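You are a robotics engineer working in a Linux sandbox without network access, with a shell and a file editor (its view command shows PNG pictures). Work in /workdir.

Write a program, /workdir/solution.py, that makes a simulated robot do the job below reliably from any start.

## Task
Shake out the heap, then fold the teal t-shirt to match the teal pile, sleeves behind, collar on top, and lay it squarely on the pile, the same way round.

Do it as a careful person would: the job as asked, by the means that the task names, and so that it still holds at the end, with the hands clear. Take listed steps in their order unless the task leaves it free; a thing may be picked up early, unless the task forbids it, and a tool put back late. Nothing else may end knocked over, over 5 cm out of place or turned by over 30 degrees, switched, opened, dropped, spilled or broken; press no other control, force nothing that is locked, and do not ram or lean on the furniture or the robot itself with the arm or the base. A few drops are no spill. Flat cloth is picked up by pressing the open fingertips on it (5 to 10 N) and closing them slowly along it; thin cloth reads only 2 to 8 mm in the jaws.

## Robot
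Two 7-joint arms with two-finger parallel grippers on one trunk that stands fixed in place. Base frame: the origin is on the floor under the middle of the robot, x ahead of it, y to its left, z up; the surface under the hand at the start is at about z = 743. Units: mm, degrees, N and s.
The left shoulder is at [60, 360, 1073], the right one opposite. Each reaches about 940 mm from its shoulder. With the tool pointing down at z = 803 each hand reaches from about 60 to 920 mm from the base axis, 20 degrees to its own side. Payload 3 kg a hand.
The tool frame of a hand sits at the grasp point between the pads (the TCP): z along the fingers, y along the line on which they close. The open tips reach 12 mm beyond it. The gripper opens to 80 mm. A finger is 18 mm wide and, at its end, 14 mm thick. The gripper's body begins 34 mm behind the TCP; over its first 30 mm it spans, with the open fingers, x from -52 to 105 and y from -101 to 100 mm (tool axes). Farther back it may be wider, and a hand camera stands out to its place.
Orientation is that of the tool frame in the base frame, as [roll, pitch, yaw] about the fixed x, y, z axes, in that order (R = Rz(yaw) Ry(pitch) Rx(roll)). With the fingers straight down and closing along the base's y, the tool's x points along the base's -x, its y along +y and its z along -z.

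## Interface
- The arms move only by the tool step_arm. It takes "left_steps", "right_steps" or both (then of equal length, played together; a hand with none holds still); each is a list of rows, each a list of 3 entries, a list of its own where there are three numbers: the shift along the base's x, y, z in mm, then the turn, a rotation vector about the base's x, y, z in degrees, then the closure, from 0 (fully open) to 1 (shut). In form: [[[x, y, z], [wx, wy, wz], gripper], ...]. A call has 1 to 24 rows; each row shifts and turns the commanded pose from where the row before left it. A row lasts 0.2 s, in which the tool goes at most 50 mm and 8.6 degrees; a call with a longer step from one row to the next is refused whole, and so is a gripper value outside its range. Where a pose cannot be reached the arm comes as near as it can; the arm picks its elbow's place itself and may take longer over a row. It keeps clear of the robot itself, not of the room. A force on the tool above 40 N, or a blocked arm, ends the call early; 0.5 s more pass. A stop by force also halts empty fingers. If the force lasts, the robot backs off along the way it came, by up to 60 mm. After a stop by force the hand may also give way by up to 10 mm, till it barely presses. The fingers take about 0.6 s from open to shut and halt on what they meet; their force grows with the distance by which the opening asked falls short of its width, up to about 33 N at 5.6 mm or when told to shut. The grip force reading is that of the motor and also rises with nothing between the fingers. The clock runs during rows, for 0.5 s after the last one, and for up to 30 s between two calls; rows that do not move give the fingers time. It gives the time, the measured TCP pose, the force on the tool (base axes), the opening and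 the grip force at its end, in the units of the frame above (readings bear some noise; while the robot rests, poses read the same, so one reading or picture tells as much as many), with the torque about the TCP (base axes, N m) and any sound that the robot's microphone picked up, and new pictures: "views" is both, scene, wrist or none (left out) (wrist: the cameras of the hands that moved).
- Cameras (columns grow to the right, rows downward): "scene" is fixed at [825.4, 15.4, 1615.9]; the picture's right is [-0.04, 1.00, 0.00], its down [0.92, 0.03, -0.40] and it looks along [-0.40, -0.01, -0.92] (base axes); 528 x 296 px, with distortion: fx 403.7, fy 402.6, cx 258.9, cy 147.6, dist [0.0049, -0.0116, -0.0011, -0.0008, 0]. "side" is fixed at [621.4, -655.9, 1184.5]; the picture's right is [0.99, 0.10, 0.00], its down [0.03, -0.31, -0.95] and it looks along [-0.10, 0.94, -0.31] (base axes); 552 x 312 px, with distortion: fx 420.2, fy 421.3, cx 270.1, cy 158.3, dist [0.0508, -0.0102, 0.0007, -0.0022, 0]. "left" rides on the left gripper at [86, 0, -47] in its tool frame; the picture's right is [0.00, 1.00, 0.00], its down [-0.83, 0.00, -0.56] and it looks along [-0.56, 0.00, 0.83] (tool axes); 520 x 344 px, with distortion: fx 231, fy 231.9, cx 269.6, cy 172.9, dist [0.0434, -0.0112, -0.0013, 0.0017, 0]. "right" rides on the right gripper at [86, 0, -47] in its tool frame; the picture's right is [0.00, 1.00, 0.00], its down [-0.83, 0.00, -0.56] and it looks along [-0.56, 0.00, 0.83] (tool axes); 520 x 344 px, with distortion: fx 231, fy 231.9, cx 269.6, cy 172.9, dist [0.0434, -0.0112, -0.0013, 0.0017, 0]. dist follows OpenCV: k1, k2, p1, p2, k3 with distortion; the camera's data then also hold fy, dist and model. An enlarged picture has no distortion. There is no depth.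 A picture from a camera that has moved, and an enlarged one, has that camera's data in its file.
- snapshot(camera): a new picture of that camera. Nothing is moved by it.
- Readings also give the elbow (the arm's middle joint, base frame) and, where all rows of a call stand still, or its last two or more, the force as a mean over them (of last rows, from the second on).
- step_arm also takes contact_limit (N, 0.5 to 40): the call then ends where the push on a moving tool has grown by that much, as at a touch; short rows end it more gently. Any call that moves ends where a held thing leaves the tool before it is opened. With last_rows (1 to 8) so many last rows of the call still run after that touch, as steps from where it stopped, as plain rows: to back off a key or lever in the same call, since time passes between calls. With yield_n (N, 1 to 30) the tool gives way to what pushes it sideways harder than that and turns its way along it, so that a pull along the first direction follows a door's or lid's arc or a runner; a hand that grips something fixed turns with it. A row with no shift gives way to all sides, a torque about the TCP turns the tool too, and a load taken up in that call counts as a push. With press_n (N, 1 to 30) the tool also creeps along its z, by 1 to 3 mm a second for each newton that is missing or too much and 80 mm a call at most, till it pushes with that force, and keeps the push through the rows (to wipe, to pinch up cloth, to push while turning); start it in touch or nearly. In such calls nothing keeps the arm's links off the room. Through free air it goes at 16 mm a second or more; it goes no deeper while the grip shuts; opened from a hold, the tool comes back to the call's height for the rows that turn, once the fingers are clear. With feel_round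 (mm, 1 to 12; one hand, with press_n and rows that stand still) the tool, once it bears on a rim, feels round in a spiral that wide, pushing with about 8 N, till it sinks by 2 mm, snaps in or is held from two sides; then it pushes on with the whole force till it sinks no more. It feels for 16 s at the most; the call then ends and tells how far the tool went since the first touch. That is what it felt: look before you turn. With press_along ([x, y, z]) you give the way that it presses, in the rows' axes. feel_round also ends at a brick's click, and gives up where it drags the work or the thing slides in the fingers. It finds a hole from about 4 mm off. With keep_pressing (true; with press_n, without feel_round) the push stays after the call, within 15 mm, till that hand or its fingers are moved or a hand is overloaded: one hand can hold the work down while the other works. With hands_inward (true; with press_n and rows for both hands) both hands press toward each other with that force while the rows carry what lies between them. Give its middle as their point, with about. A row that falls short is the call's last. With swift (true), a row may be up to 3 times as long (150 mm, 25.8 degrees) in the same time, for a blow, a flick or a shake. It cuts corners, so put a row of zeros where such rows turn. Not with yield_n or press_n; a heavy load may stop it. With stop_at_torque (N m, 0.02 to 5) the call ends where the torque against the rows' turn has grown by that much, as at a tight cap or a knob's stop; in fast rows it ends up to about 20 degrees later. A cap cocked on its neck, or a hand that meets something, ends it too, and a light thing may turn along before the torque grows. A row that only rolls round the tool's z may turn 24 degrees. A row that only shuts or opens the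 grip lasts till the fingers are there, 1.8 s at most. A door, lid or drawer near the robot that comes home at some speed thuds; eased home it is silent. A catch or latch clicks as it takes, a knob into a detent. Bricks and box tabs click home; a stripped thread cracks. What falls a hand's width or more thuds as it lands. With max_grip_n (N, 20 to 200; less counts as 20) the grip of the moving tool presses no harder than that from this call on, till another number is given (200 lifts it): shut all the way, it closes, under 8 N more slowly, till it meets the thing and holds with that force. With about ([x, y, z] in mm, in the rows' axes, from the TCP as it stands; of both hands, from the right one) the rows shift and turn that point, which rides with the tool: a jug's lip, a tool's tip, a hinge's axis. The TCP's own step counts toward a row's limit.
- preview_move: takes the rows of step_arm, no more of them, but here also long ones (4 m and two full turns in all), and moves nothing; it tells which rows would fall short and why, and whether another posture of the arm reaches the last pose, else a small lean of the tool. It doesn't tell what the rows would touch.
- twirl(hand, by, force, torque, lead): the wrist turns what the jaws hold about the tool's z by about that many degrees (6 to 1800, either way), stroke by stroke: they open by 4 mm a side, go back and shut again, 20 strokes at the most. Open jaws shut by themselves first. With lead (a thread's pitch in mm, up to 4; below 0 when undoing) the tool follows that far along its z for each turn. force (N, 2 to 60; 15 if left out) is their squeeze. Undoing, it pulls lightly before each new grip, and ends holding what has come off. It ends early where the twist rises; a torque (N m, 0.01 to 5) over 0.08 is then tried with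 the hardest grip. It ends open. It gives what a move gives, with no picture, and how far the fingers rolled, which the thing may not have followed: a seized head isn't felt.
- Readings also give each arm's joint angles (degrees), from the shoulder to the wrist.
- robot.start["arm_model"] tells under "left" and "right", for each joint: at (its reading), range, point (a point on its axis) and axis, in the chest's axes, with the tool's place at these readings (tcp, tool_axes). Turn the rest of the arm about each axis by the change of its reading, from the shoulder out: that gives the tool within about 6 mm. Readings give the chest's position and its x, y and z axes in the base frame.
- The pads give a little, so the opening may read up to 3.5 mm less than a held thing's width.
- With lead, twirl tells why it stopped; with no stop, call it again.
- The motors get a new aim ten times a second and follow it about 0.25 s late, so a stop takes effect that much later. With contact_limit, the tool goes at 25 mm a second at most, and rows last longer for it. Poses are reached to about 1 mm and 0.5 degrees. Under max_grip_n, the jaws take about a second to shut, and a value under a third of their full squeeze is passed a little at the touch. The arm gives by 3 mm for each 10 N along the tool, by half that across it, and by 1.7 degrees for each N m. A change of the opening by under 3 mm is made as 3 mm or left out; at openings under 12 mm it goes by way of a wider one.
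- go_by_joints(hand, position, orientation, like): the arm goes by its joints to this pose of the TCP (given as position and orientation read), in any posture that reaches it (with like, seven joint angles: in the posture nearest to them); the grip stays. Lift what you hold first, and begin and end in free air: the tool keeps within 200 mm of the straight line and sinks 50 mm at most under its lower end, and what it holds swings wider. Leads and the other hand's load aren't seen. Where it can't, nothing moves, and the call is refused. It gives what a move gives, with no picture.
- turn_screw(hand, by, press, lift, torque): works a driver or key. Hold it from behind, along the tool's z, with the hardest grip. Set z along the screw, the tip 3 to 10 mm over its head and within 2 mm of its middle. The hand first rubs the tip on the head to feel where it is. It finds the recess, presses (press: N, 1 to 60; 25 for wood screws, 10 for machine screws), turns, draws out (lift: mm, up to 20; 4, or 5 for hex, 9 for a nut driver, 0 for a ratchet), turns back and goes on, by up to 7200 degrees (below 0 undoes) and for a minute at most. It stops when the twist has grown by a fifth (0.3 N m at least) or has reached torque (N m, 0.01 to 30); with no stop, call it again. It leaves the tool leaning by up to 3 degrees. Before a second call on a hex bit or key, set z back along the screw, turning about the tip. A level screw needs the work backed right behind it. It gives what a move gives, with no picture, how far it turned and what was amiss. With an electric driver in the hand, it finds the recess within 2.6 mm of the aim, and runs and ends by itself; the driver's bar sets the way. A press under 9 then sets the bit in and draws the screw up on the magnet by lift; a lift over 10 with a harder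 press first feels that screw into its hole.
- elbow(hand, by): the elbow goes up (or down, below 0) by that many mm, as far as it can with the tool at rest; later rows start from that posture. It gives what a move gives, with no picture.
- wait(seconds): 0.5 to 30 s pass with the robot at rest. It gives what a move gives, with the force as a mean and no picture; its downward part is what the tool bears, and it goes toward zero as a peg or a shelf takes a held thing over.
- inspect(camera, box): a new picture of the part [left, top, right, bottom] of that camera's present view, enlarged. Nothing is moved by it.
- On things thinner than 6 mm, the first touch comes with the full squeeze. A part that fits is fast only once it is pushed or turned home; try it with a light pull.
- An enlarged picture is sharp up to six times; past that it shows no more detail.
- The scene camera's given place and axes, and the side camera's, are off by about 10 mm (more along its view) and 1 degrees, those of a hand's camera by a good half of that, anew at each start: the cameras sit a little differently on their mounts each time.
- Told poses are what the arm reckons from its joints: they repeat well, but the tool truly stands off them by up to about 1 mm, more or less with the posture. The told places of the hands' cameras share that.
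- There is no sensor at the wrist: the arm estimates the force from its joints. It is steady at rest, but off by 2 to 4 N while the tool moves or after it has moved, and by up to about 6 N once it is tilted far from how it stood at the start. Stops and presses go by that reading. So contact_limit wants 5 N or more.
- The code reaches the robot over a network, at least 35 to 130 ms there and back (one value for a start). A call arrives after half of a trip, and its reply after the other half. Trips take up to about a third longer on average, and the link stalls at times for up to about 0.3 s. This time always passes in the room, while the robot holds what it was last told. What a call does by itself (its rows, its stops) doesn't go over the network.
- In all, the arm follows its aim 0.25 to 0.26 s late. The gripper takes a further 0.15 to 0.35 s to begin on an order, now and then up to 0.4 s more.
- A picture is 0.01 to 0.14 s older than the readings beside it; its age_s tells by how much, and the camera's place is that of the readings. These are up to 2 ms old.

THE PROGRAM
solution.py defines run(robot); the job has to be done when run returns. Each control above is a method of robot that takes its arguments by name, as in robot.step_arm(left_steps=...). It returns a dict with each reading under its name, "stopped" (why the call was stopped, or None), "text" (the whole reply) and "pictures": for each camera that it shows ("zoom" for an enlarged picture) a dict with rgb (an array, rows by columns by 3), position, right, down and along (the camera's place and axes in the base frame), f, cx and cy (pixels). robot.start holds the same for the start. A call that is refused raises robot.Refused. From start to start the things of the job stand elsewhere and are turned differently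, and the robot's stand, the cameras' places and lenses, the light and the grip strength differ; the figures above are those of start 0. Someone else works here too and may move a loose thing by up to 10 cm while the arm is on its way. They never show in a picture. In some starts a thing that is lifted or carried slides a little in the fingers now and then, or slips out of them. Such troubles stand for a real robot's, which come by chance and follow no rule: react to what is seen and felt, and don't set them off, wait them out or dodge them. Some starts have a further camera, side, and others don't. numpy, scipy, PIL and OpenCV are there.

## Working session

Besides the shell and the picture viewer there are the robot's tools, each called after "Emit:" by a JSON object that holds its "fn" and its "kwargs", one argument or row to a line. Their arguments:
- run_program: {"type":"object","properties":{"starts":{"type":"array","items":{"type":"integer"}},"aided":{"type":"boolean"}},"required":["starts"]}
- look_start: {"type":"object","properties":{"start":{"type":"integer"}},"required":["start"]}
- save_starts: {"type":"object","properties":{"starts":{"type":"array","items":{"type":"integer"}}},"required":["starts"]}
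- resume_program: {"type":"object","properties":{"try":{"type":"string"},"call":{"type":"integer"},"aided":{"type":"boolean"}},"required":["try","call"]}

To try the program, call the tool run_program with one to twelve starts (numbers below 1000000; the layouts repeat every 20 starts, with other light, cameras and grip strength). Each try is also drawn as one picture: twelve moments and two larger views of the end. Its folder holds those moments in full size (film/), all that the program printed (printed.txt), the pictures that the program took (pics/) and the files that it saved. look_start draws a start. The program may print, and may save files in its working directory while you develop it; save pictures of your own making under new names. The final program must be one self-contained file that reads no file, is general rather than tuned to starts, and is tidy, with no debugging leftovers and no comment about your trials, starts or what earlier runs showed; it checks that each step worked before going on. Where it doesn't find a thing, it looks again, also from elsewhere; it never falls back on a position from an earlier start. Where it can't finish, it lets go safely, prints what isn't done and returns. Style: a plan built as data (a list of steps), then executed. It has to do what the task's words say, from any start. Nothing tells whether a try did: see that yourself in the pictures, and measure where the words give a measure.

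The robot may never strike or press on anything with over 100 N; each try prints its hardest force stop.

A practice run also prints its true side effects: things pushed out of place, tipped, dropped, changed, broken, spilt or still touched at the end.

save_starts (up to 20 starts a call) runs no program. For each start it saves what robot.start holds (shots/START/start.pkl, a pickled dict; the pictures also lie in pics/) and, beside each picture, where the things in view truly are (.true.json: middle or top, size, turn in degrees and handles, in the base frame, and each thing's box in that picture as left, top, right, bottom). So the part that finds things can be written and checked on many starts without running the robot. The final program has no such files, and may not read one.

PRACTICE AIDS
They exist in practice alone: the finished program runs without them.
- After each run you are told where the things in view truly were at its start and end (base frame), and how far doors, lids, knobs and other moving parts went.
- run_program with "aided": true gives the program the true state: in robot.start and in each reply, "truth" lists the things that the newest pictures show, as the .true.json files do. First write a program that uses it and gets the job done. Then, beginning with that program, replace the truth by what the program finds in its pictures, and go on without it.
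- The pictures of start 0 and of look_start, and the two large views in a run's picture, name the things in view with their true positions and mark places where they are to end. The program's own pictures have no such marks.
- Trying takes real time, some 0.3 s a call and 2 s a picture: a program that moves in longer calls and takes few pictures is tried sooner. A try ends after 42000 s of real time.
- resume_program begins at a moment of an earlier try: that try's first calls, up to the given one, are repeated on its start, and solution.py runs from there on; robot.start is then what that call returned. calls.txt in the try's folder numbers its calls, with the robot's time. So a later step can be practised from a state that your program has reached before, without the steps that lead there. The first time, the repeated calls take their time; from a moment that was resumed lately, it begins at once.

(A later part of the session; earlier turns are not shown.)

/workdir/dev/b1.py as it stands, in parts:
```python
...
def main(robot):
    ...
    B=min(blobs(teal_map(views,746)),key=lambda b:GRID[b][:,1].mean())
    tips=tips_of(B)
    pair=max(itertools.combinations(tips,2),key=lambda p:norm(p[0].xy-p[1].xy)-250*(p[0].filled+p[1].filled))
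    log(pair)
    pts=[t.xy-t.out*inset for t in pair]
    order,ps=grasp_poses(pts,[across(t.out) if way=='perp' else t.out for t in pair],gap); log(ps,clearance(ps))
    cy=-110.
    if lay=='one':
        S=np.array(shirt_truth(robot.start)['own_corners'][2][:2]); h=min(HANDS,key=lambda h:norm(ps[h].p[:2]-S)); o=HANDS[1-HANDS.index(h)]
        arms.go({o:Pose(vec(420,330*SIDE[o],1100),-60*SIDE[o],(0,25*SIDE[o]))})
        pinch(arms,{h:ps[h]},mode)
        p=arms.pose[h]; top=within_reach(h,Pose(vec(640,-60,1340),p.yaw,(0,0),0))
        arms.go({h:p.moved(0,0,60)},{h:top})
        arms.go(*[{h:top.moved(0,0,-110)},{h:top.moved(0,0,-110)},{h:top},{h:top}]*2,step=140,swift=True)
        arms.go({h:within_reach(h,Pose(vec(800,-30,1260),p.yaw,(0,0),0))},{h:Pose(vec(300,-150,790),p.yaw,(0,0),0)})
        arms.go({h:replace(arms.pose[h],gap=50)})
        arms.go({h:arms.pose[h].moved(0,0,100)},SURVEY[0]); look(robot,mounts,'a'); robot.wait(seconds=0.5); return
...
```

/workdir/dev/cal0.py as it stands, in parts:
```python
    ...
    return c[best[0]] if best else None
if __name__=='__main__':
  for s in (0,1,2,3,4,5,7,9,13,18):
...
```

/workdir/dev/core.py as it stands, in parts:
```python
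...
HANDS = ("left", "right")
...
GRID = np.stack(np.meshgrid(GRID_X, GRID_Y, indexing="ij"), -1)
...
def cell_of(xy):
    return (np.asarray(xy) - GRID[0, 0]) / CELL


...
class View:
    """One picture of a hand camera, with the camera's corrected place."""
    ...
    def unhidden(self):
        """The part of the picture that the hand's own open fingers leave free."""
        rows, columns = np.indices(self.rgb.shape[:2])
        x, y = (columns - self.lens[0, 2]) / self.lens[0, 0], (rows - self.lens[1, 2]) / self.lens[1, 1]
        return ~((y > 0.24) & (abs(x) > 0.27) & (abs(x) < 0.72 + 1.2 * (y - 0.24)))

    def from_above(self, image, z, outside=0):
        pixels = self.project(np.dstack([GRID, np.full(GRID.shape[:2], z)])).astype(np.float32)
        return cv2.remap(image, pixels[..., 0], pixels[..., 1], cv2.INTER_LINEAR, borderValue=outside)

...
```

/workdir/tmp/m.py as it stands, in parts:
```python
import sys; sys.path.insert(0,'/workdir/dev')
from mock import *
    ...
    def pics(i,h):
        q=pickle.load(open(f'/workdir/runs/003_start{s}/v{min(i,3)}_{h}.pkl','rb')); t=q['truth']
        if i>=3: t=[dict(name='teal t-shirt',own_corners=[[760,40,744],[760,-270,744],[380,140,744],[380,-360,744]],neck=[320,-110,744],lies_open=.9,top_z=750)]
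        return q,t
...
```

View /workdir/runs/004_start4/film.png

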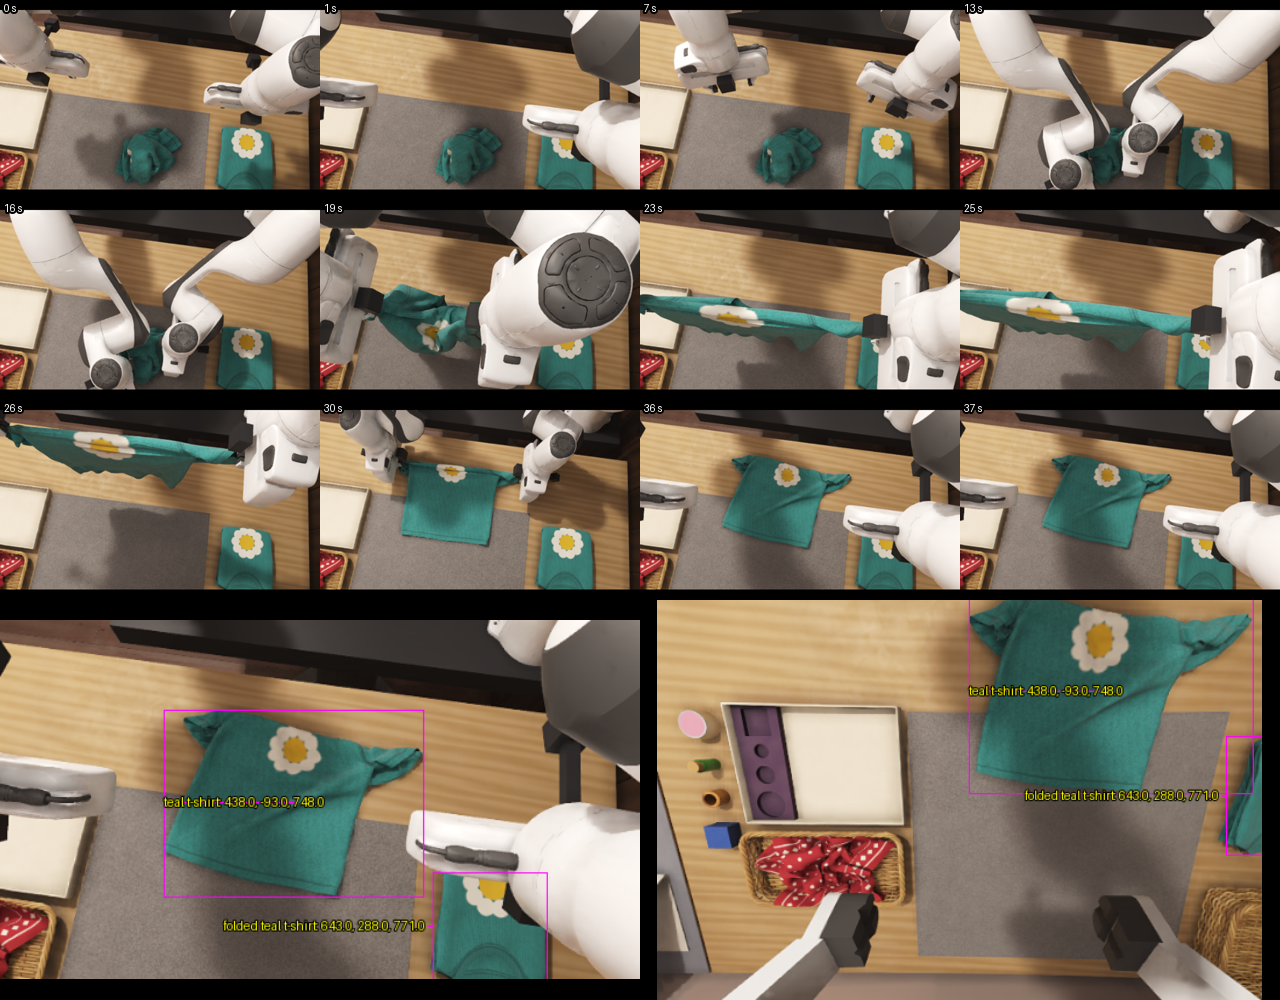

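```bash
cd /workdir; for s in 2 5 10; do echo == $s; head -1 runs/004_start$s/log.txt; sed -n '/^\[10 /,$p' runs/004_start$s/log.txt | grep -v '^{' | cut -c1-190 | head -20; done; ls -la --time-style=full-iso runs/004_start{8,9,13,7,18}/log.txt runs/004_start18/pics | tail -12
```

```text
== 2
2 ('press', 36, 22, 'perp', 'drag', 'tuck')
[10   126s   12.8] pinch n14  | l [638, 43, 762.8] F[-1.9, 0.5, 3.0] o36.0 | r [668, -121, 763.8] F[-0.6, 0.0, 1.0] o36.0 
      T [[663, -93, 744], [643, -43, 745], [658, 64, 744], [728, -89, 744], [673, -29, 794]] open 0.18 top 827.0
[11   449s   15.8] pinch n6 press_n | l [637, 41, 762.2] F[-2.1, 0.6, 6.4] o4.1 | r [670, -118, 761.0] F[0.6, -0.4, 7.7] o4.3 
      T [[663, -93, 744], [643, -43, 745], [646, 55, 744], [728, -89, 744], [673, -24, 790]] open 0.17 top 824.0
[12   728s   18.6]  n11  | l [621, -11, 1177.9] F[-2.8, 1.6, -1.2] o3.6 | r [618, -207, 1175.3] F[0.2, 0.2, -1.4] o4.3 
      T [[628, -209, 1100], [584, -150, 978], [637, -8, 1148], [607, -190, 983], [634, -80, 1140]] open 0.16 top 1192.0
[13   932s   21.0]  n21 contact_limit | l [619, 22, 1177.4] F[-1.4, -2.8, -1.5] o3.6 | r [618, -239, 1176.4] F[-0.1, 3.0, -0.7] o4.3 stopped in row 5 (left hand): the force on the tool chang
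      T [[628, -241, 1102], [603, -151, 975], [630, 26, 1144], [603, -216, 980], [641, -129, 1014]] open 0.15 top 1192.0
span 248.30516706358327
[14  1104s   23.3]  n8 swift | l [622, 15, 1239.8] F[0.1, -1.9, -1.5] o3.6 | r [621, -236, 1239.8] F[0.8, 1.4, -0.8] o4.3 
      T [[629, -237, 1162], [602, -153, 1034], [633, 19, 1206], [604, -217, 1042], [664, -130, 1073]] open 0.16 top 1256.0
[15  1378s   27.5]  n17  | l [371, 15, 772.5] F[-1.4, -0.4, -1.7] o3.6 | r [370, -235, 771.8] F[2.2, 2.5, 1.4] o4.1 
      T [[416, -248, 771], [525, -152, 745], [385, 19, 741], [540, -217, 745], [529, -131, 760]] open 0.29 top 793.0
[16  1470s   29.1]  n1  | l [370, 15, 772.2] F[-1.3, 1.0, -0.6] o50.4 | r [370, -236, 772.2] F[0.3, 0.5, -0.6] o49.7 
      T [[437, -246, 768], [525, -152, 744], [371, 9, 744], [541, -218, 744], [533, -130, 757]] open 0.28 top 798.0
[17  1572s   33.5]  n15  | l [589, 150, 1189.9] F[-1.2, 1.5, 0.3] o79.9 | r [590, -291, 1189.8] F[0.4, -0.3, -1.3] o77.5 
      T [[440, -245, 767], [525, -152, 744], [371, 9, 744], [541, -218, 744], [533, -129, 757]] open 0.28 top 805.0
[18  1576s   34.6]  n0 seconds | l [589, 150, 1189.9] F[-1.2, 1.6, 0.3] o79.9 | r [590, -291, 1189.6] F[0.3, -0.3, -1.4] o77.5 
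      T [[440, -245, 767], [525, -152, 744], [371, 9, 744], [541, -218, 744], [533, -129, 757]] open 0.28 top 805.0
== 5
5 ('press', 44, 20, 'perp', 'fling', 'tuck')
[10   135s   13.7] pinch n12  | l [672, 48, 762.4] F[-0.2, -1.2, 0.0] o43.8 | r [683, -126, 761.4] F[0.8, -0.2, 1.1] o44.1 
      T [[677, 20, 744], [697, -30, 745], [679, -139, 744], [612, 16, 744], [665, -43, 789]] open 0.18 top 824.0
[11   507s   17.3] pinch n6 press_n | l [673, 46, 757.3] F[1.4, 0.5, 6.8] o8.1 | r [683, -124, 760.3] F[-2.3, 1.4, 8.0] o5.1 
      T [[678, 17, 744], [697, -30, 745], [674, -133, 745], [612, 16, 744], [668, -51, 783]] open 0.18 top 824.0
[12   771s   20.1]  n11  | l [619, -8, 1175.4] F[0.2, 0.1, -0.3] o7.8 | r [620, -213, 1177.3] F[1.1, 0.5, 1.7] o4.9 
      T [[611, -29, 1128], [661, -76, 914], [622, -223, 1161], [621, -24, 979], [598, -192, 1002]] open 0.19 top 1184.0
[13  1211s   26.6]  n20 contact_limit | l [619, 123, 1178.6] F[-0.5, -4.6, 0.0] o7.8 | r [620, -345, 1178.8] F[2.0, 5.3, -0.1] o4.9 stopped in row 15 (right hand): the force on the tool chan
      T [[599, 98, 1138], [629, -94, 994], [622, -355, 1162], [615, 28, 990], [604, -192, 1055]] open 0.17 top 1191.0
span 456.50030949829693
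[14  1360s   28.8]  n8 swift | l [622, 119, 1238.2] F[1.2, -3.9, 0.0] o7.8 | r [621, -339, 1238.6] F[1.8, 4.2, -1.1] o4.9 
      T [[603, 95, 1196], [623, -95, 1049], [623, -348, 1222], [615, 45, 1043], [588, -193, 1105]] open 0.17 top 1250.0
[15  1449s   30.2]  n4  | l [481, 120, 1199.4] F[-0.1, -2.4, 1.2] o7.8 | r [480, -338, 1199.6] F[1.1, 4.2, 0.1] o5.1 
      T [[462, 96, 1158], [467, -92, 1009], [482, -348, 1183], [459, 42, 1005], [450, -192, 1067]] open 0.18 top 1211.0
[16  1726s   33.7]  n13 swift | l [369, 119, 772.4] F[0.8, -2.3, 0.4] o7.8 | r [368, -339, 773.0] F[2.2, 3.3, 2.0] o5.1 
      T [[393, 100, 742], [554, -110, 754], [370, -349, 756], [543, 38, 753], [465, -199, 742]] open 0.41 top 786.0
[17  1822s   35.3]  n1  | l [370, 119, 772.4] F[-0.4, -0.4, 0.4] o50.3 | r [370, -339, 772.7] F[2.1, 0.5, -0.4] o50.4 
      T [[372, 60, 742], [561, -126, 751], [389, -356, 750], [530, 22, 753], [475, -226, 743]] open 0.44 top 777.0
[18  1899s   39.7]  n15  | l [590, 149, 1190.5] F[1.4, 0.7, 1.0] o80.0 | r [589, -289, 1190.0] F[2.4, 0.0, 1.0] o80.0 
      T [[372, 60, 742], [561, -126, 751], [396, -354, 745], [530, 22, 753], [475, -226, 742]] open 0.45 top 774.0
[19  1902s   40.8]  n0 seconds | l [590, 150, 1190.4] F[1.5, 0.8, 1.0] o80.0 | r [589, -289, 1190.0] F[2.4, -0.1, 1.0] o80.0 
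== 10
10 (1.0, 36, 20, 'perp', 'one', '')
[10    48s   11.3]  n6  | l [431, 314, 1089.9] F[0.4, -0.8, 1.9] o80.1 | r [521, -201, 1019.9] F[-0.9, 0.8, -0.3] o80.1 stopped in row 6 (left hand): the arm was blocked; the commanded pose 
      T [[677, 20, 744], [697, -30, 745], [680, -139, 744], [612, 16, 744], [669, -53, 800]] open 0.18 top 860.0
[11   115s   13.6] pinch n9  | l [430, 314, 1090.9] F[-1.2, -0.9, 0.0] o80.1 | r [682, -125, 759.8] F[-3.0, -0.9, 9.0] o36.1 
      T [[677, 20, 744], [697, -30, 745], [679, -139, 744], [612, 16, 744], [674, -61, 786]] open 0.19 top 853.0
[12   281s   15.7] pinch n4  | l [430, 314, 1090.9] F[-1.2, -0.9, 0.1] o80.1 | r [682, -124, 760.3] F[-4.2, 0.1, 8.3] o5.0 
      T [[677, 20, 744], [697, -30, 745], [674, -132, 747], [612, 16, 744], [678, -66, 784]] open 0.18 top 851.0
[13   541s   18.9]  n13  | l [431, 314, 1090.8] F[-1.1, -0.5, -0.3] o80.1 | r [640, -61, 1338.0] F[-1.7, 0.1, -2.0] o5.0 
      T [[691, -39, 874], [571, -50, 1040], [634, -68, 1323], [633, 31, 926], [587, -40, 1162]] open 0.1 top 1341.0
[14   824s   22.5]  n8 swift | l [431, 314, 1090.7] F[-0.5, -0.1, -0.7] o80.1 | r [640, -60, 1338.3] F[-0.4, -0.2, 0.5] o5.0 
      T [[694, -53, 873], [582, -89, 1039], [634, -66, 1323], [630, 7, 923], [595, -60, 1162]] open 0.1 top 1341.0
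[15  1122s   26.9]  n19  | l [431, 314, 1090.4] F[-0.2, -1.1, -1.0] o80.1 | r [300, -149, 789.9] F[-0.1, 0.5, -0.2] o5.0 
      T [[761, -47, 758], [559, -84, 745], [292, -158, 777], [671, -5, 744], [446, -67, 741]] open 0.38 top 796.0
[16  1182s   28.1]  n1  | l [431, 314, 1090.4] F[-0.1, -1.0, -1.1] o80.1 | r [300, -150, 789.7] F[-1.5, 0.4, -0.2] o49.8 
      T [[762, -46, 758], [559, -84, 745], [300, -166, 745], [671, -5, 744], [448, -67, 742]] open 0.41 top 782.0
[17  1196s   32.1]  n13  | l [590, 152, 1191.1] F[0.9, -0.7, -1.1] o80.1 | r [590, -288, 1190.6] F[0.8, -0.8, -0.1] o80.1 
      T [[762, -46, 758], [559, -84, 745], [300, -166, 745], [671, -5, 744], [448, -67, 742]] open 0.41 top 782.0
[20  1201s   33.2]  n0 seconds | l [590, 152, 1191.2] F[0.8, -0.6, -1.0] o80.1 | r [590, -288, 1190.4] F[0.7, -0.8, -0.2] o80.1 
      T [[762, -46, 758], [559, -84, 745], [300, -166, 745], [671, -5, 744], [448, -67, 742]] open 0.41 top 782.0
-rw-r--r-- 1 agent agent    275 1970-01-01 00:00:00.000000000 +0000 008_left.json
-rw-r--r-- 1 agent agent 222233 1970-01-01 00:00:00.000000000 +0000 008_left.png
-rw-r--r-- 1 agent agent    277 1970-01-01 00:00:00.000000000 +0000 009_right.json
-rw-r--r-- 1 agent agent 298863 1970-01-01 00:00:00.000000000 +0000 009_right.png
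-rw-r--r-- 1 agent agent    275 1970-01-01 00:00:00.000000000 +0000 010_right.json
-rw-r--r-- 1 agent agent 285956 1970-01-01 00:00:00.000000000 +0000 010_right.png
-rw-r--r-- 1 agent agent    274 1970-01-01 00:00:00.000000000 +0000 010_scene.json
-rw-r--r-- 1 agent agent 220698 1970-01-01 00:00:00.000000000 +0000 010_scene.png
-rw-r--r-- 1 agent agent    273 1970-01-01 00:00:00.000000000 +0000 011_left.json
-rw-r--r-- 1 agent agent 198518 1970-01-01 00:00:00.000000000 +0000 011_left.png
-rw-r--r-- 1 agent agent    273 1970-01-01 00:00:00.000000000 +0000 011_scene.json
-rw-r--r-- 1 agent agent 213532 1970-01-01 00:00:00.000000000 +0000 011_scene.png
```

```bash
cd /workdir; cat > dev/top.py <<'E'
import sys,pickle; sys.path.insert(0,'/workdir/dev')
from core import *
def load(run,name):
    vs=[]
    for h in HANDS:
        p,hh,m,t=pickle.load(open(f'/workdir/runs/{run}/{name}_{h}.pkl','rb')); vs.append(View(p,hh,m))
    return vs,t
def topview(vs,t,z=746,k=1.5):
    im=np.zeros(GRID.shape[:2]+(3,),np.uint8)
    for v in vs[::-1]:
        f=v.from_above(v.unhidden().astype(np.float32),z)>0.99
        im[f]=v.from_above(v.rgb,z)[f]
    im=cv2.resize(im[:,:,::-1],None,fx=k,fy=k)
    px=lambda xy:tuple(int(round(v*k+(k-1)/2)) for v in cell_of(xy)[::-1])
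    for q in t or []:
        if q['name']=='teal t-shirt':
            for n,p in zip(['H1','H2','S1','S2','N'],q['own_corners']+[q['neck']]):
                cv2.circle(im,px(p[:2]),2,(0,0,255),-1); cv2.putText(im,n,px(p[:2]),0,0.4,(255,255,255),1)
    return im,px
if __name__=='__main__':
    ims=[]
    for a in sys.argv[1:]:
        r,n=a.split(':'); im,_=topview(*load(r,n)); im=im[:520,60:640].copy(); cv2.putText(im,a,(5,510),0,0.5,(0,0,255),1); ims.append(im)
    while len(ims)%2: ims.append(ims[0]*0)
    cv2.imwrite('/workdir/v/t.png',np.vstack([np.hstack(ims[i:i+2]) for i in range(0,len(ims),2)]))
E
python3 dev/top.py 004_start4:a 004_start2:a 004_start5:a 004_start10:a
```

```text
(no output)
```

View /workdir/v/t.png

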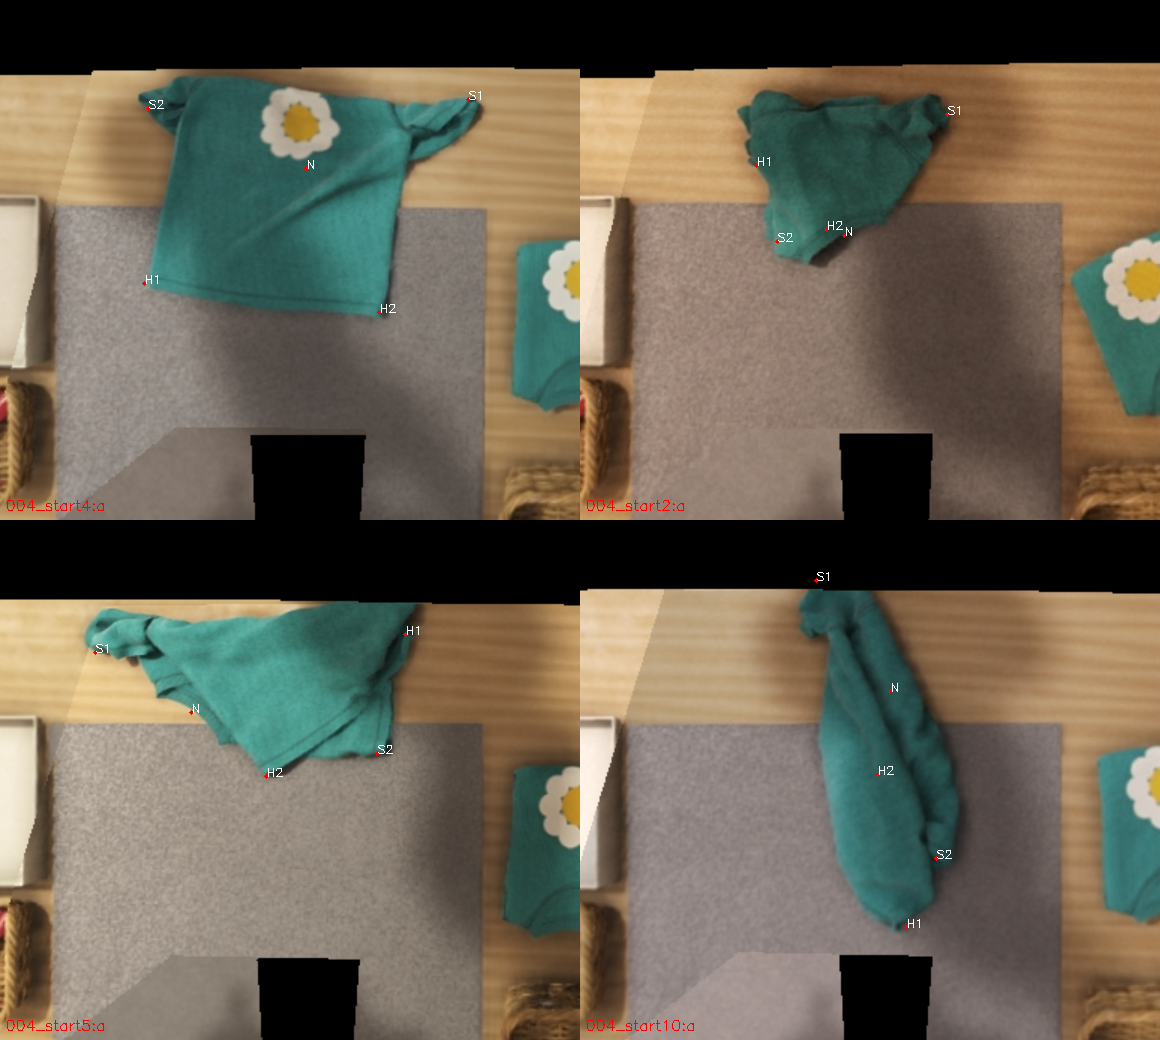

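```bash
cd /workdir; ls; ls dev runs; cat dev/core.py
```

```text
dev
pics
runs
sheet0.py
shots
solution.py
start0
tmp
v
dev:
b1.py
base.py
cal0.py
core.py
dbg.py
e1.py
e2.py
ids.py
mock.py
t1.py
t2.py
top.py

runs:
002_start0
003_start0
003_start1
003_start12
003_start13
003_start17
003_start18
003_start2
003_start3
003_start4
003_start5
003_start7
003_start9
004_start0
004_start1
004_start10
004_start13
004_start18
004_start2
004_start3
004_start4
004_start5
004_start7
004_start8
004_start9
import itertools
import math
from dataclasses import dataclass, replace

import cv2
import numpy as np
from scipy import ndimage
from scipy.optimize import least_squares
from scipy.spatial.transform import Rotation

HANDS = ("left", "right")
SIDE = {"left": 1.0, "right": -1.0}
TABLE_Z = 743.0
TIP = 12.0
CELL = 2.0
GRID_X = np.arange(220.0, 1060.0, CELL)
GRID_Y = np.arange(-560.0, 640.0, CELL)
GRID = np.stack(np.meshgrid(GRID_X, GRID_Y, indexing="ij"), -1)
DOWN = np.diag([-1.0, 1.0, -1.0])


def vec(*values):
    return np.array(values, float)


def unit(v):
    return np.asarray(v, float) / max(np.linalg.norm(v), 1e-9)


def norm(v):
    return float(np.linalg.norm(v))


def heading(v):
    return math.degrees(math.atan2(v[1], v[0]))


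def towards(angle):
    return vec(math.cos(math.radians(angle)), math.sin(math.radians(angle)))


def across(v):
    return vec(-v[1], v[0])


def wrap(angle, middle=0.0, period=360.0):
    return middle + (angle - middle + period / 2) % period - period / 2


def at(xy, z):
    return vec(xy[0], xy[1], z)


def cell_of(xy):
    return (np.asarray(xy) - GRID[0, 0]) / CELL


def sample(image, xy):
    cells = cell_of(xy)
    return ndimage.map_coordinates(image, [cells[..., 0], cells[..., 1]], order=1, mode="nearest")


def disc(radius):
    size = 2 * int(round(radius / CELL)) + 1
    return cv2.getStructuringElement(cv2.MORPH_ELLIPSE, (size, size))


# ---------------------------------------------------------------- arms

@dataclass(frozen=True)
class Pose:
    """A hand's TCP, its turn about the vertical, its body's lean (degrees, in x and y) and jaw gap."""
    p: np.ndarray
    yaw: float = 0.0
    lean: tuple = (0.0, 0.0)
    gap: float = 80.0

    def matrix(self):
        tilt = Rotation.from_rotvec([-self.lean[1], self.lean[0], 0], degrees=True)
        return (tilt * Rotation.from_euler("z", self.yaw, degrees=True)).as_matrix() @ DOWN

    def blend(self, other, t):
        lean = np.array(self.lean) * (1 - t) + np.array(other.lean) * t
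        return Pose(self.p * (1 - t) + other.p * t, self.yaw * (1 - t) + other.yaw * t,
                    tuple(lean), self.gap * (1 - t) + other.gap * t)

    def moved(self, *shift):
        return replace(self, p=self.p + vec(*shift))


HAND_BALLS = np.array([[0, 0, -8, 26], [-8, -64, -66, 44], [-8, -20, -66, 44], [-8, 20, -66, 44],
                       [-8, 64, -66, 44], [78, 0, -58, 36], [0, 0, -135, 52], [0, 0, -195, 58],
                       [0, 0, -250, 58]], float)
HAND_CORNERS = np.array([[x, y, -34] for x, y in
                         [(-52, 0), (-35, -101), (-35, 101), (35, -101), (35, 101), (105, -25), (105, 25)]], float)


def shoulder(hand):
    return vec(60, 360 * SIDE[hand], 1073)


def wrist(hand, pose):
    axis = pose.matrix()[:, 2]
    back = pose.p - 207 * axis
    home = shoulder(hand) - back
    return back + 88 * unit(home - axis * (home @ axis))


def stretch_of(hand, pose):
    return norm(wrist(hand, pose) - shoulder(hand))


def within_reach(hand, pose, limit=700.0):
    """The same pose, leant towards the shoulder as far as it takes to reach it."""
    home = unit((shoulder(hand) - pose.p)[:2])
    for extra in range(0, 70, 3):
        tried = replace(pose, lean=tuple(np.array(pose.lean) + extra * home))
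        if stretch_of(hand, tried) <= limit:
            break
    return tried


def yaw_room(hand, pose):
    """Degrees left to the last wrist joint before its stop."""
    bearing = heading((pose.p - shoulder(hand))[:2])
    return 160 - abs(pose.yaw - bearing + 45 * SIDE[hand])


def arm_balls(hand, pose):
    joint, root = wrist(hand, pose), shoulder(hand)
    span = min(norm(joint - root), 719.0)
    line = unit(joint - root)
    along = (326.6 ** 2 - 392.8 ** 2 + span ** 2) / (2 * span)
    elbow = root + along * line + math.sqrt(max(326.6 ** 2 - along ** 2, 0)) * unit(vec(0, 0, 1) - line * line[2])
    links = [joint + (elbow - joint) * t for t in np.linspace(0, 1, 6)] + [(elbow + root) / 2]
    centres = np.vstack([pose.p + HAND_BALLS[:, :3] @ pose.matrix().T, links])
    return centres, np.r_[HAND_BALLS[:, 3], np.full(len(links), 65.0)]


def clearance(poses):
    (a, ra), (b, rb) = (arm_balls(hand, poses[hand]) for hand in HANDS)
    return float((np.linalg.norm(a[:, None] - b, axis=2) - ra[:, None] - rb).min())


class Arms:
    """Plays lists of waypoints, each {hand: Pose}, as rows of step_arm."""

    def __init__(self, robot):
        self.robot = robot
        self.reply = robot.start
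        self.pose = {hand: self.measured(hand, 0.0, self.opening(hand)) for hand in HANDS}

    def opening(self, hand):
        return float(self.reply[hand + "_opening"])

    def force(self, hand):
        return np.array(self.reply[hand + "_force"], float)

    def measured(self, hand, near_yaw, gap):
        matrix = Rotation.from_euler("xyz", self.reply[hand + "_orientation"], degrees=True).as_matrix()
        up = -matrix[:, 2]
        lean = unit(up[:2]) * math.degrees(math.acos(min(up[2], 1.0)))
        level = Pose(vec(0, 0, 0), 0.0, tuple(lean)).matrix() @ DOWN
        turn = level.T @ matrix @ DOWN
        return Pose(np.array(self.reply[hand + "_position"], float), wrap(heading(turn[:2, 0]), near_yaw),
                    tuple(lean), gap)

    def rows_between(self, start, goal, step, turn):
        count = goal.get("rows", 1)
        for hand in HANDS:
            if hand in goal:
                a, b = start[hand], goal[hand]
                angle = math.hypot(b.yaw - a.yaw, norm(np.subtract(b.lean, a.lean)))
                count = max(count, math.ceil(norm(b.p - a.p) / goal.get("step", step)), math.ceil(angle / turn))
        return [{hand: start[hand].blend(goal.get(hand, start[hand]), (i + 1) / count) for hand in HANDS}
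                for i in range(count)]

    def go(self, *waypoints, step=48.0, **options):
        """Returns why the motion was stopped, or None."""
        hands = [hand for hand in HANDS if any(hand in point for point in waypoints)]
        path = [dict(self.pose)]
        for point in waypoints:
            path += self.rows_between(path[-1], point, step, 22.0 if options.get("swift") else 8.0)
        path = path[1:]
        calls = math.ceil(len(path) / 24)
        size = math.ceil(len(path) / calls)
        for first in range(0, len(path), size):
            stopped = self.play(hands, path[first:first + size], options)
            if stopped:
                return stopped
        return None

    def play(self, hands, path, options):
        most, most_turn = (149.0, 25.5) if options.get("swift") else (49.8, 8.5)
        steps = {}
        for hand in hands:
            place, matrix, rows = self.pose[hand].p, self.pose[hand].matrix(), []
            for poses in path:
                shift = poses[hand].p - place
                turn = Rotation.from_matrix(poses[hand].matrix() @ matrix.T).as_rotvec(degrees=True)
                shift, turn = shift * min(1, most / max(norm(shift), 1e-9)), turn * min(1, most_turn / max(norm(turn), 1e-9))
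                place, matrix = place + shift, Rotation.from_rotvec(turn, degrees=True).as_matrix() @ matrix
                rows.append([shift.round(3).tolist(), turn.round(4).tolist(),
                             float(np.clip(1 - poses[hand].gap / 80, 0, 1))])
            steps[hand + "_steps"] = rows
        self.send(**steps, **options)
        stopped = self.reply["stopped"]
        for hand in hands:
            told = path[-1][hand]
            found = self.measured(hand, self.pose[hand].yaw if stopped and abs(told.yaw - self.pose[hand].yaw) < 90
                                  else (told.yaw + self.pose[hand].yaw) / 2 if stopped else told.yaw, told.gap)
            astray = stopped or "press_n" in options or norm(found.p - told.p) > 4
            self.pose[hand] = found if astray else told.blend(found, 0.4)
        return stopped

    def send(self, **arguments):
        self.reply = self.robot.step_arm(**arguments)


# ---------------------------------------------------------------- cameras

class View:
    """One picture of a hand camera, with the camera's corrected place."""

    def __init__(self, picture, hand, mount):
        self.rgb, self.hand = picture["rgb"], hand
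        self.told_place = np.array(picture["position"], float)
        axes = np.array([picture["right"], picture["down"], picture["along"]], float).T
        self.told_axes = Rotation.from_matrix(axes).as_matrix()
        self.lens = np.array([[picture["f"], 0, picture["cx"]],
                              [0, picture.get("fy", picture["f"]), picture["cy"]], [0, 0, 1]], float)
        self.dist = np.array(picture.get("dist", np.zeros(5)), float)
        self.remount(mount)

    def remount(self, mount):
        self.place = self.told_place + self.told_axes @ mount[:3]
        self.axes = self.told_axes @ Rotation.from_rotvec(mount[3:], degrees=True).as_matrix()

    def project(self, points):
        local = (points - self.place) @ self.axes
        x, y = np.moveaxis(local[..., :2] / np.maximum(local[..., 2:], 1e-3), -1, 0)
        k1, k2, p1, p2, k3 = self.dist
        r = np.minimum(x * x + y * y, 3.0)
        gain = 1 + r * (k1 + r * (k2 + r * k3))
        u = x * gain + 2 * p1 * x * y + p2 * (r + 2 * x * x)
        v = y * gain + 2 * p2 * x * y + p1 * (r + 2 * y * y)
        return np.stack([u * self.lens[0, 0] + self.lens[0, 2], v * self.lens[1, 1] + self.lens[1, 2]], -1)

    def directions(self, pixels):
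        flat = cv2.undistortPoints(np.asarray(pixels, float).reshape(-1, 1, 2), self.lens, self.dist).reshape(-1, 2)
        rays = np.c_[flat, np.ones(len(flat))]
        return rays / np.linalg.norm(rays, axis=1, keepdims=True)

    def unhidden(self):
        """The part of the picture that the hand's own open fingers leave free."""
        rows, columns = np.indices(self.rgb.shape[:2])
        x, y = (columns - self.lens[0, 2]) / self.lens[0, 0], (rows - self.lens[1, 2]) / self.lens[1, 1]
        return ~((y > 0.24) & (abs(x) > 0.27) & (abs(x) < 0.72 + 1.2 * (y - 0.24)))

    def from_above(self, image, z, outside=0):
        pixels = self.project(np.dstack([GRID, np.full(GRID.shape[:2], z)])).astype(np.float32)
        return cv2.remap(image, pixels[..., 0], pixels[..., 1], cv2.INTER_LINEAR, borderValue=outside)

    def tealness(self):
        rgb = self.rgb.astype(np.float32)
        return (rgb[..., 1] - rgb[..., 0]) / (rgb[..., 1] + rgb[..., 0] + 20)


def fit_mounts(views):
    """How each camera sits on its hand: rays to the same feature have to meet."""
    sift = cv2.SIFT_create(1200, contrastThreshold=0.015)
    features = []
    for view in views:
        points, looks = sift.detectAndCompute(cv2.cvtColor(view.rgb, cv2.COLOR_RGB2GRAY), view.unhidden().astype(np.uint8))
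        if len(points) > 10:
            features.append((view, view.directions([point.pt for point in points]), looks))
    pairs = []
    for (a, rays_a, looks_a), (b, rays_b, looks_b) in itertools.combinations(features, 2):
        good = [m for m, n in cv2.BFMatcher().knnMatch(looks_a, looks_b, k=2) if m.distance < 0.75 * n.distance]
        if len(good) > 3:
            pairs.append((a, b, rays_a[[m.queryIdx for m in good]], rays_b[[m.trainIdx for m in good]]))

    def meetings(mounts):
        for view in views:
            view.remount(mounts.reshape(2, 6)[HANDS.index(view.hand)])
        gaps, heights = [], []
        for a, b, rays_a, rays_b in pairs:
            rays_a, rays_b, base = rays_a @ a.axes.T, rays_b @ b.axes.T, b.place - a.place
            normal = np.cross(rays_a, rays_b)
            size = np.linalg.norm(normal, axis=1) + 1e-9
            gaps.append(normal @ base / size)
            heights.append(a.place[2] + rays_a[:, 2] * (np.cross(base, rays_b) * normal).sum(1) / size ** 2)
        return np.concatenate(gaps), np.concatenate(heights)

    mounts, spread = np.zeros(12), np.tile([5, 5, 8, 0.5, 0.5, 0.5], 2)
    for gate in (20, 6, 3) if pairs else ():
        gaps, heights = meetings(mounts)
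        keep = (abs(gaps) < gate) & (abs(heights - TABLE_Z - 40) < 110)
        mounts = least_squares(lambda m: np.r_[meetings(m)[0][keep], m / spread], mounts, loss="soft_l1").x
    for view in views:
        view.remount(mounts.reshape(2, 6)[HANDS.index(view.hand)])
    return dict(zip(HANDS, mounts.reshape(2, 6)))


def teal_map(views, z):
    """Cells of the plane at height z that every camera which sees them finds covered with teal cloth."""
    seen = np.zeros(GRID.shape[:2], bool)
    covered = np.ones(GRID.shape[:2], bool)
    for view in views:
        teal = view.tealness()
        inside = ndimage.binary_fill_holes(teal > 0.08)
        teal = np.where(inside, np.maximum(teal, 0.12), teal).astype(np.float32)
        free = view.from_above(view.unhidden().astype(np.float32), z) > 0.99
        covered &= ~free | (view.from_above(teal, z) > 0.08)
        seen |= free
    return cv2.morphologyEx((covered & seen).astype(np.uint8), cv2.MORPH_OPEN, disc(2)).astype(bool)


def blobs(mask, least_area=4000):
    labels, count = ndimage.label(mask)
    found = [ndimage.binary_fill_holes(labels == i) for i in range(1, count + 1)
             if (labels == i).sum() * CELL ** 2 > least_area]
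    return sorted(found, key=np.sum, reverse=True)


def outline(mask):
    contours, _ = cv2.findContours(mask.astype(np.uint8), cv2.RETR_EXTERNAL, cv2.CHAIN_APPROX_NONE)
    cells = max(contours, key=len)[:, 0]
    return GRID[cells[:, 1], cells[:, 0]]


@dataclass
class Tip:
    """A corner of an outline: where it is, which way it points, and the share of cloth round it."""
    xy: np.ndarray
    out: np.ndarray
    filled: float


def tips_of(mask, radius=26.0):
    kernel = disc(radius).astype(np.float32)
    kernel /= kernel.sum()
    image = mask.astype(np.float32)
    edge = outline(mask)
    share = cv2.filter2D(image, -1, kernel)
    filled = sample(share, edge)
    middle = np.stack([sample(cv2.filter2D(image * GRID[..., i].astype(np.float32), -1, kernel), edge)
                       for i in range(2)], -1) / filled[:, None]
    sharpest = ndimage.minimum_filter1d(filled, 25, mode="wrap")
    found = []
    for i in np.flatnonzero((filled <= sharpest) & (filled < 0.45)):
        if all(norm(edge[i] - tip.xy) > 15 for tip in found):
            found.append(Tip(edge[i], unit(edge[i] - middle[i]), float(filled[i])))
    return found
```

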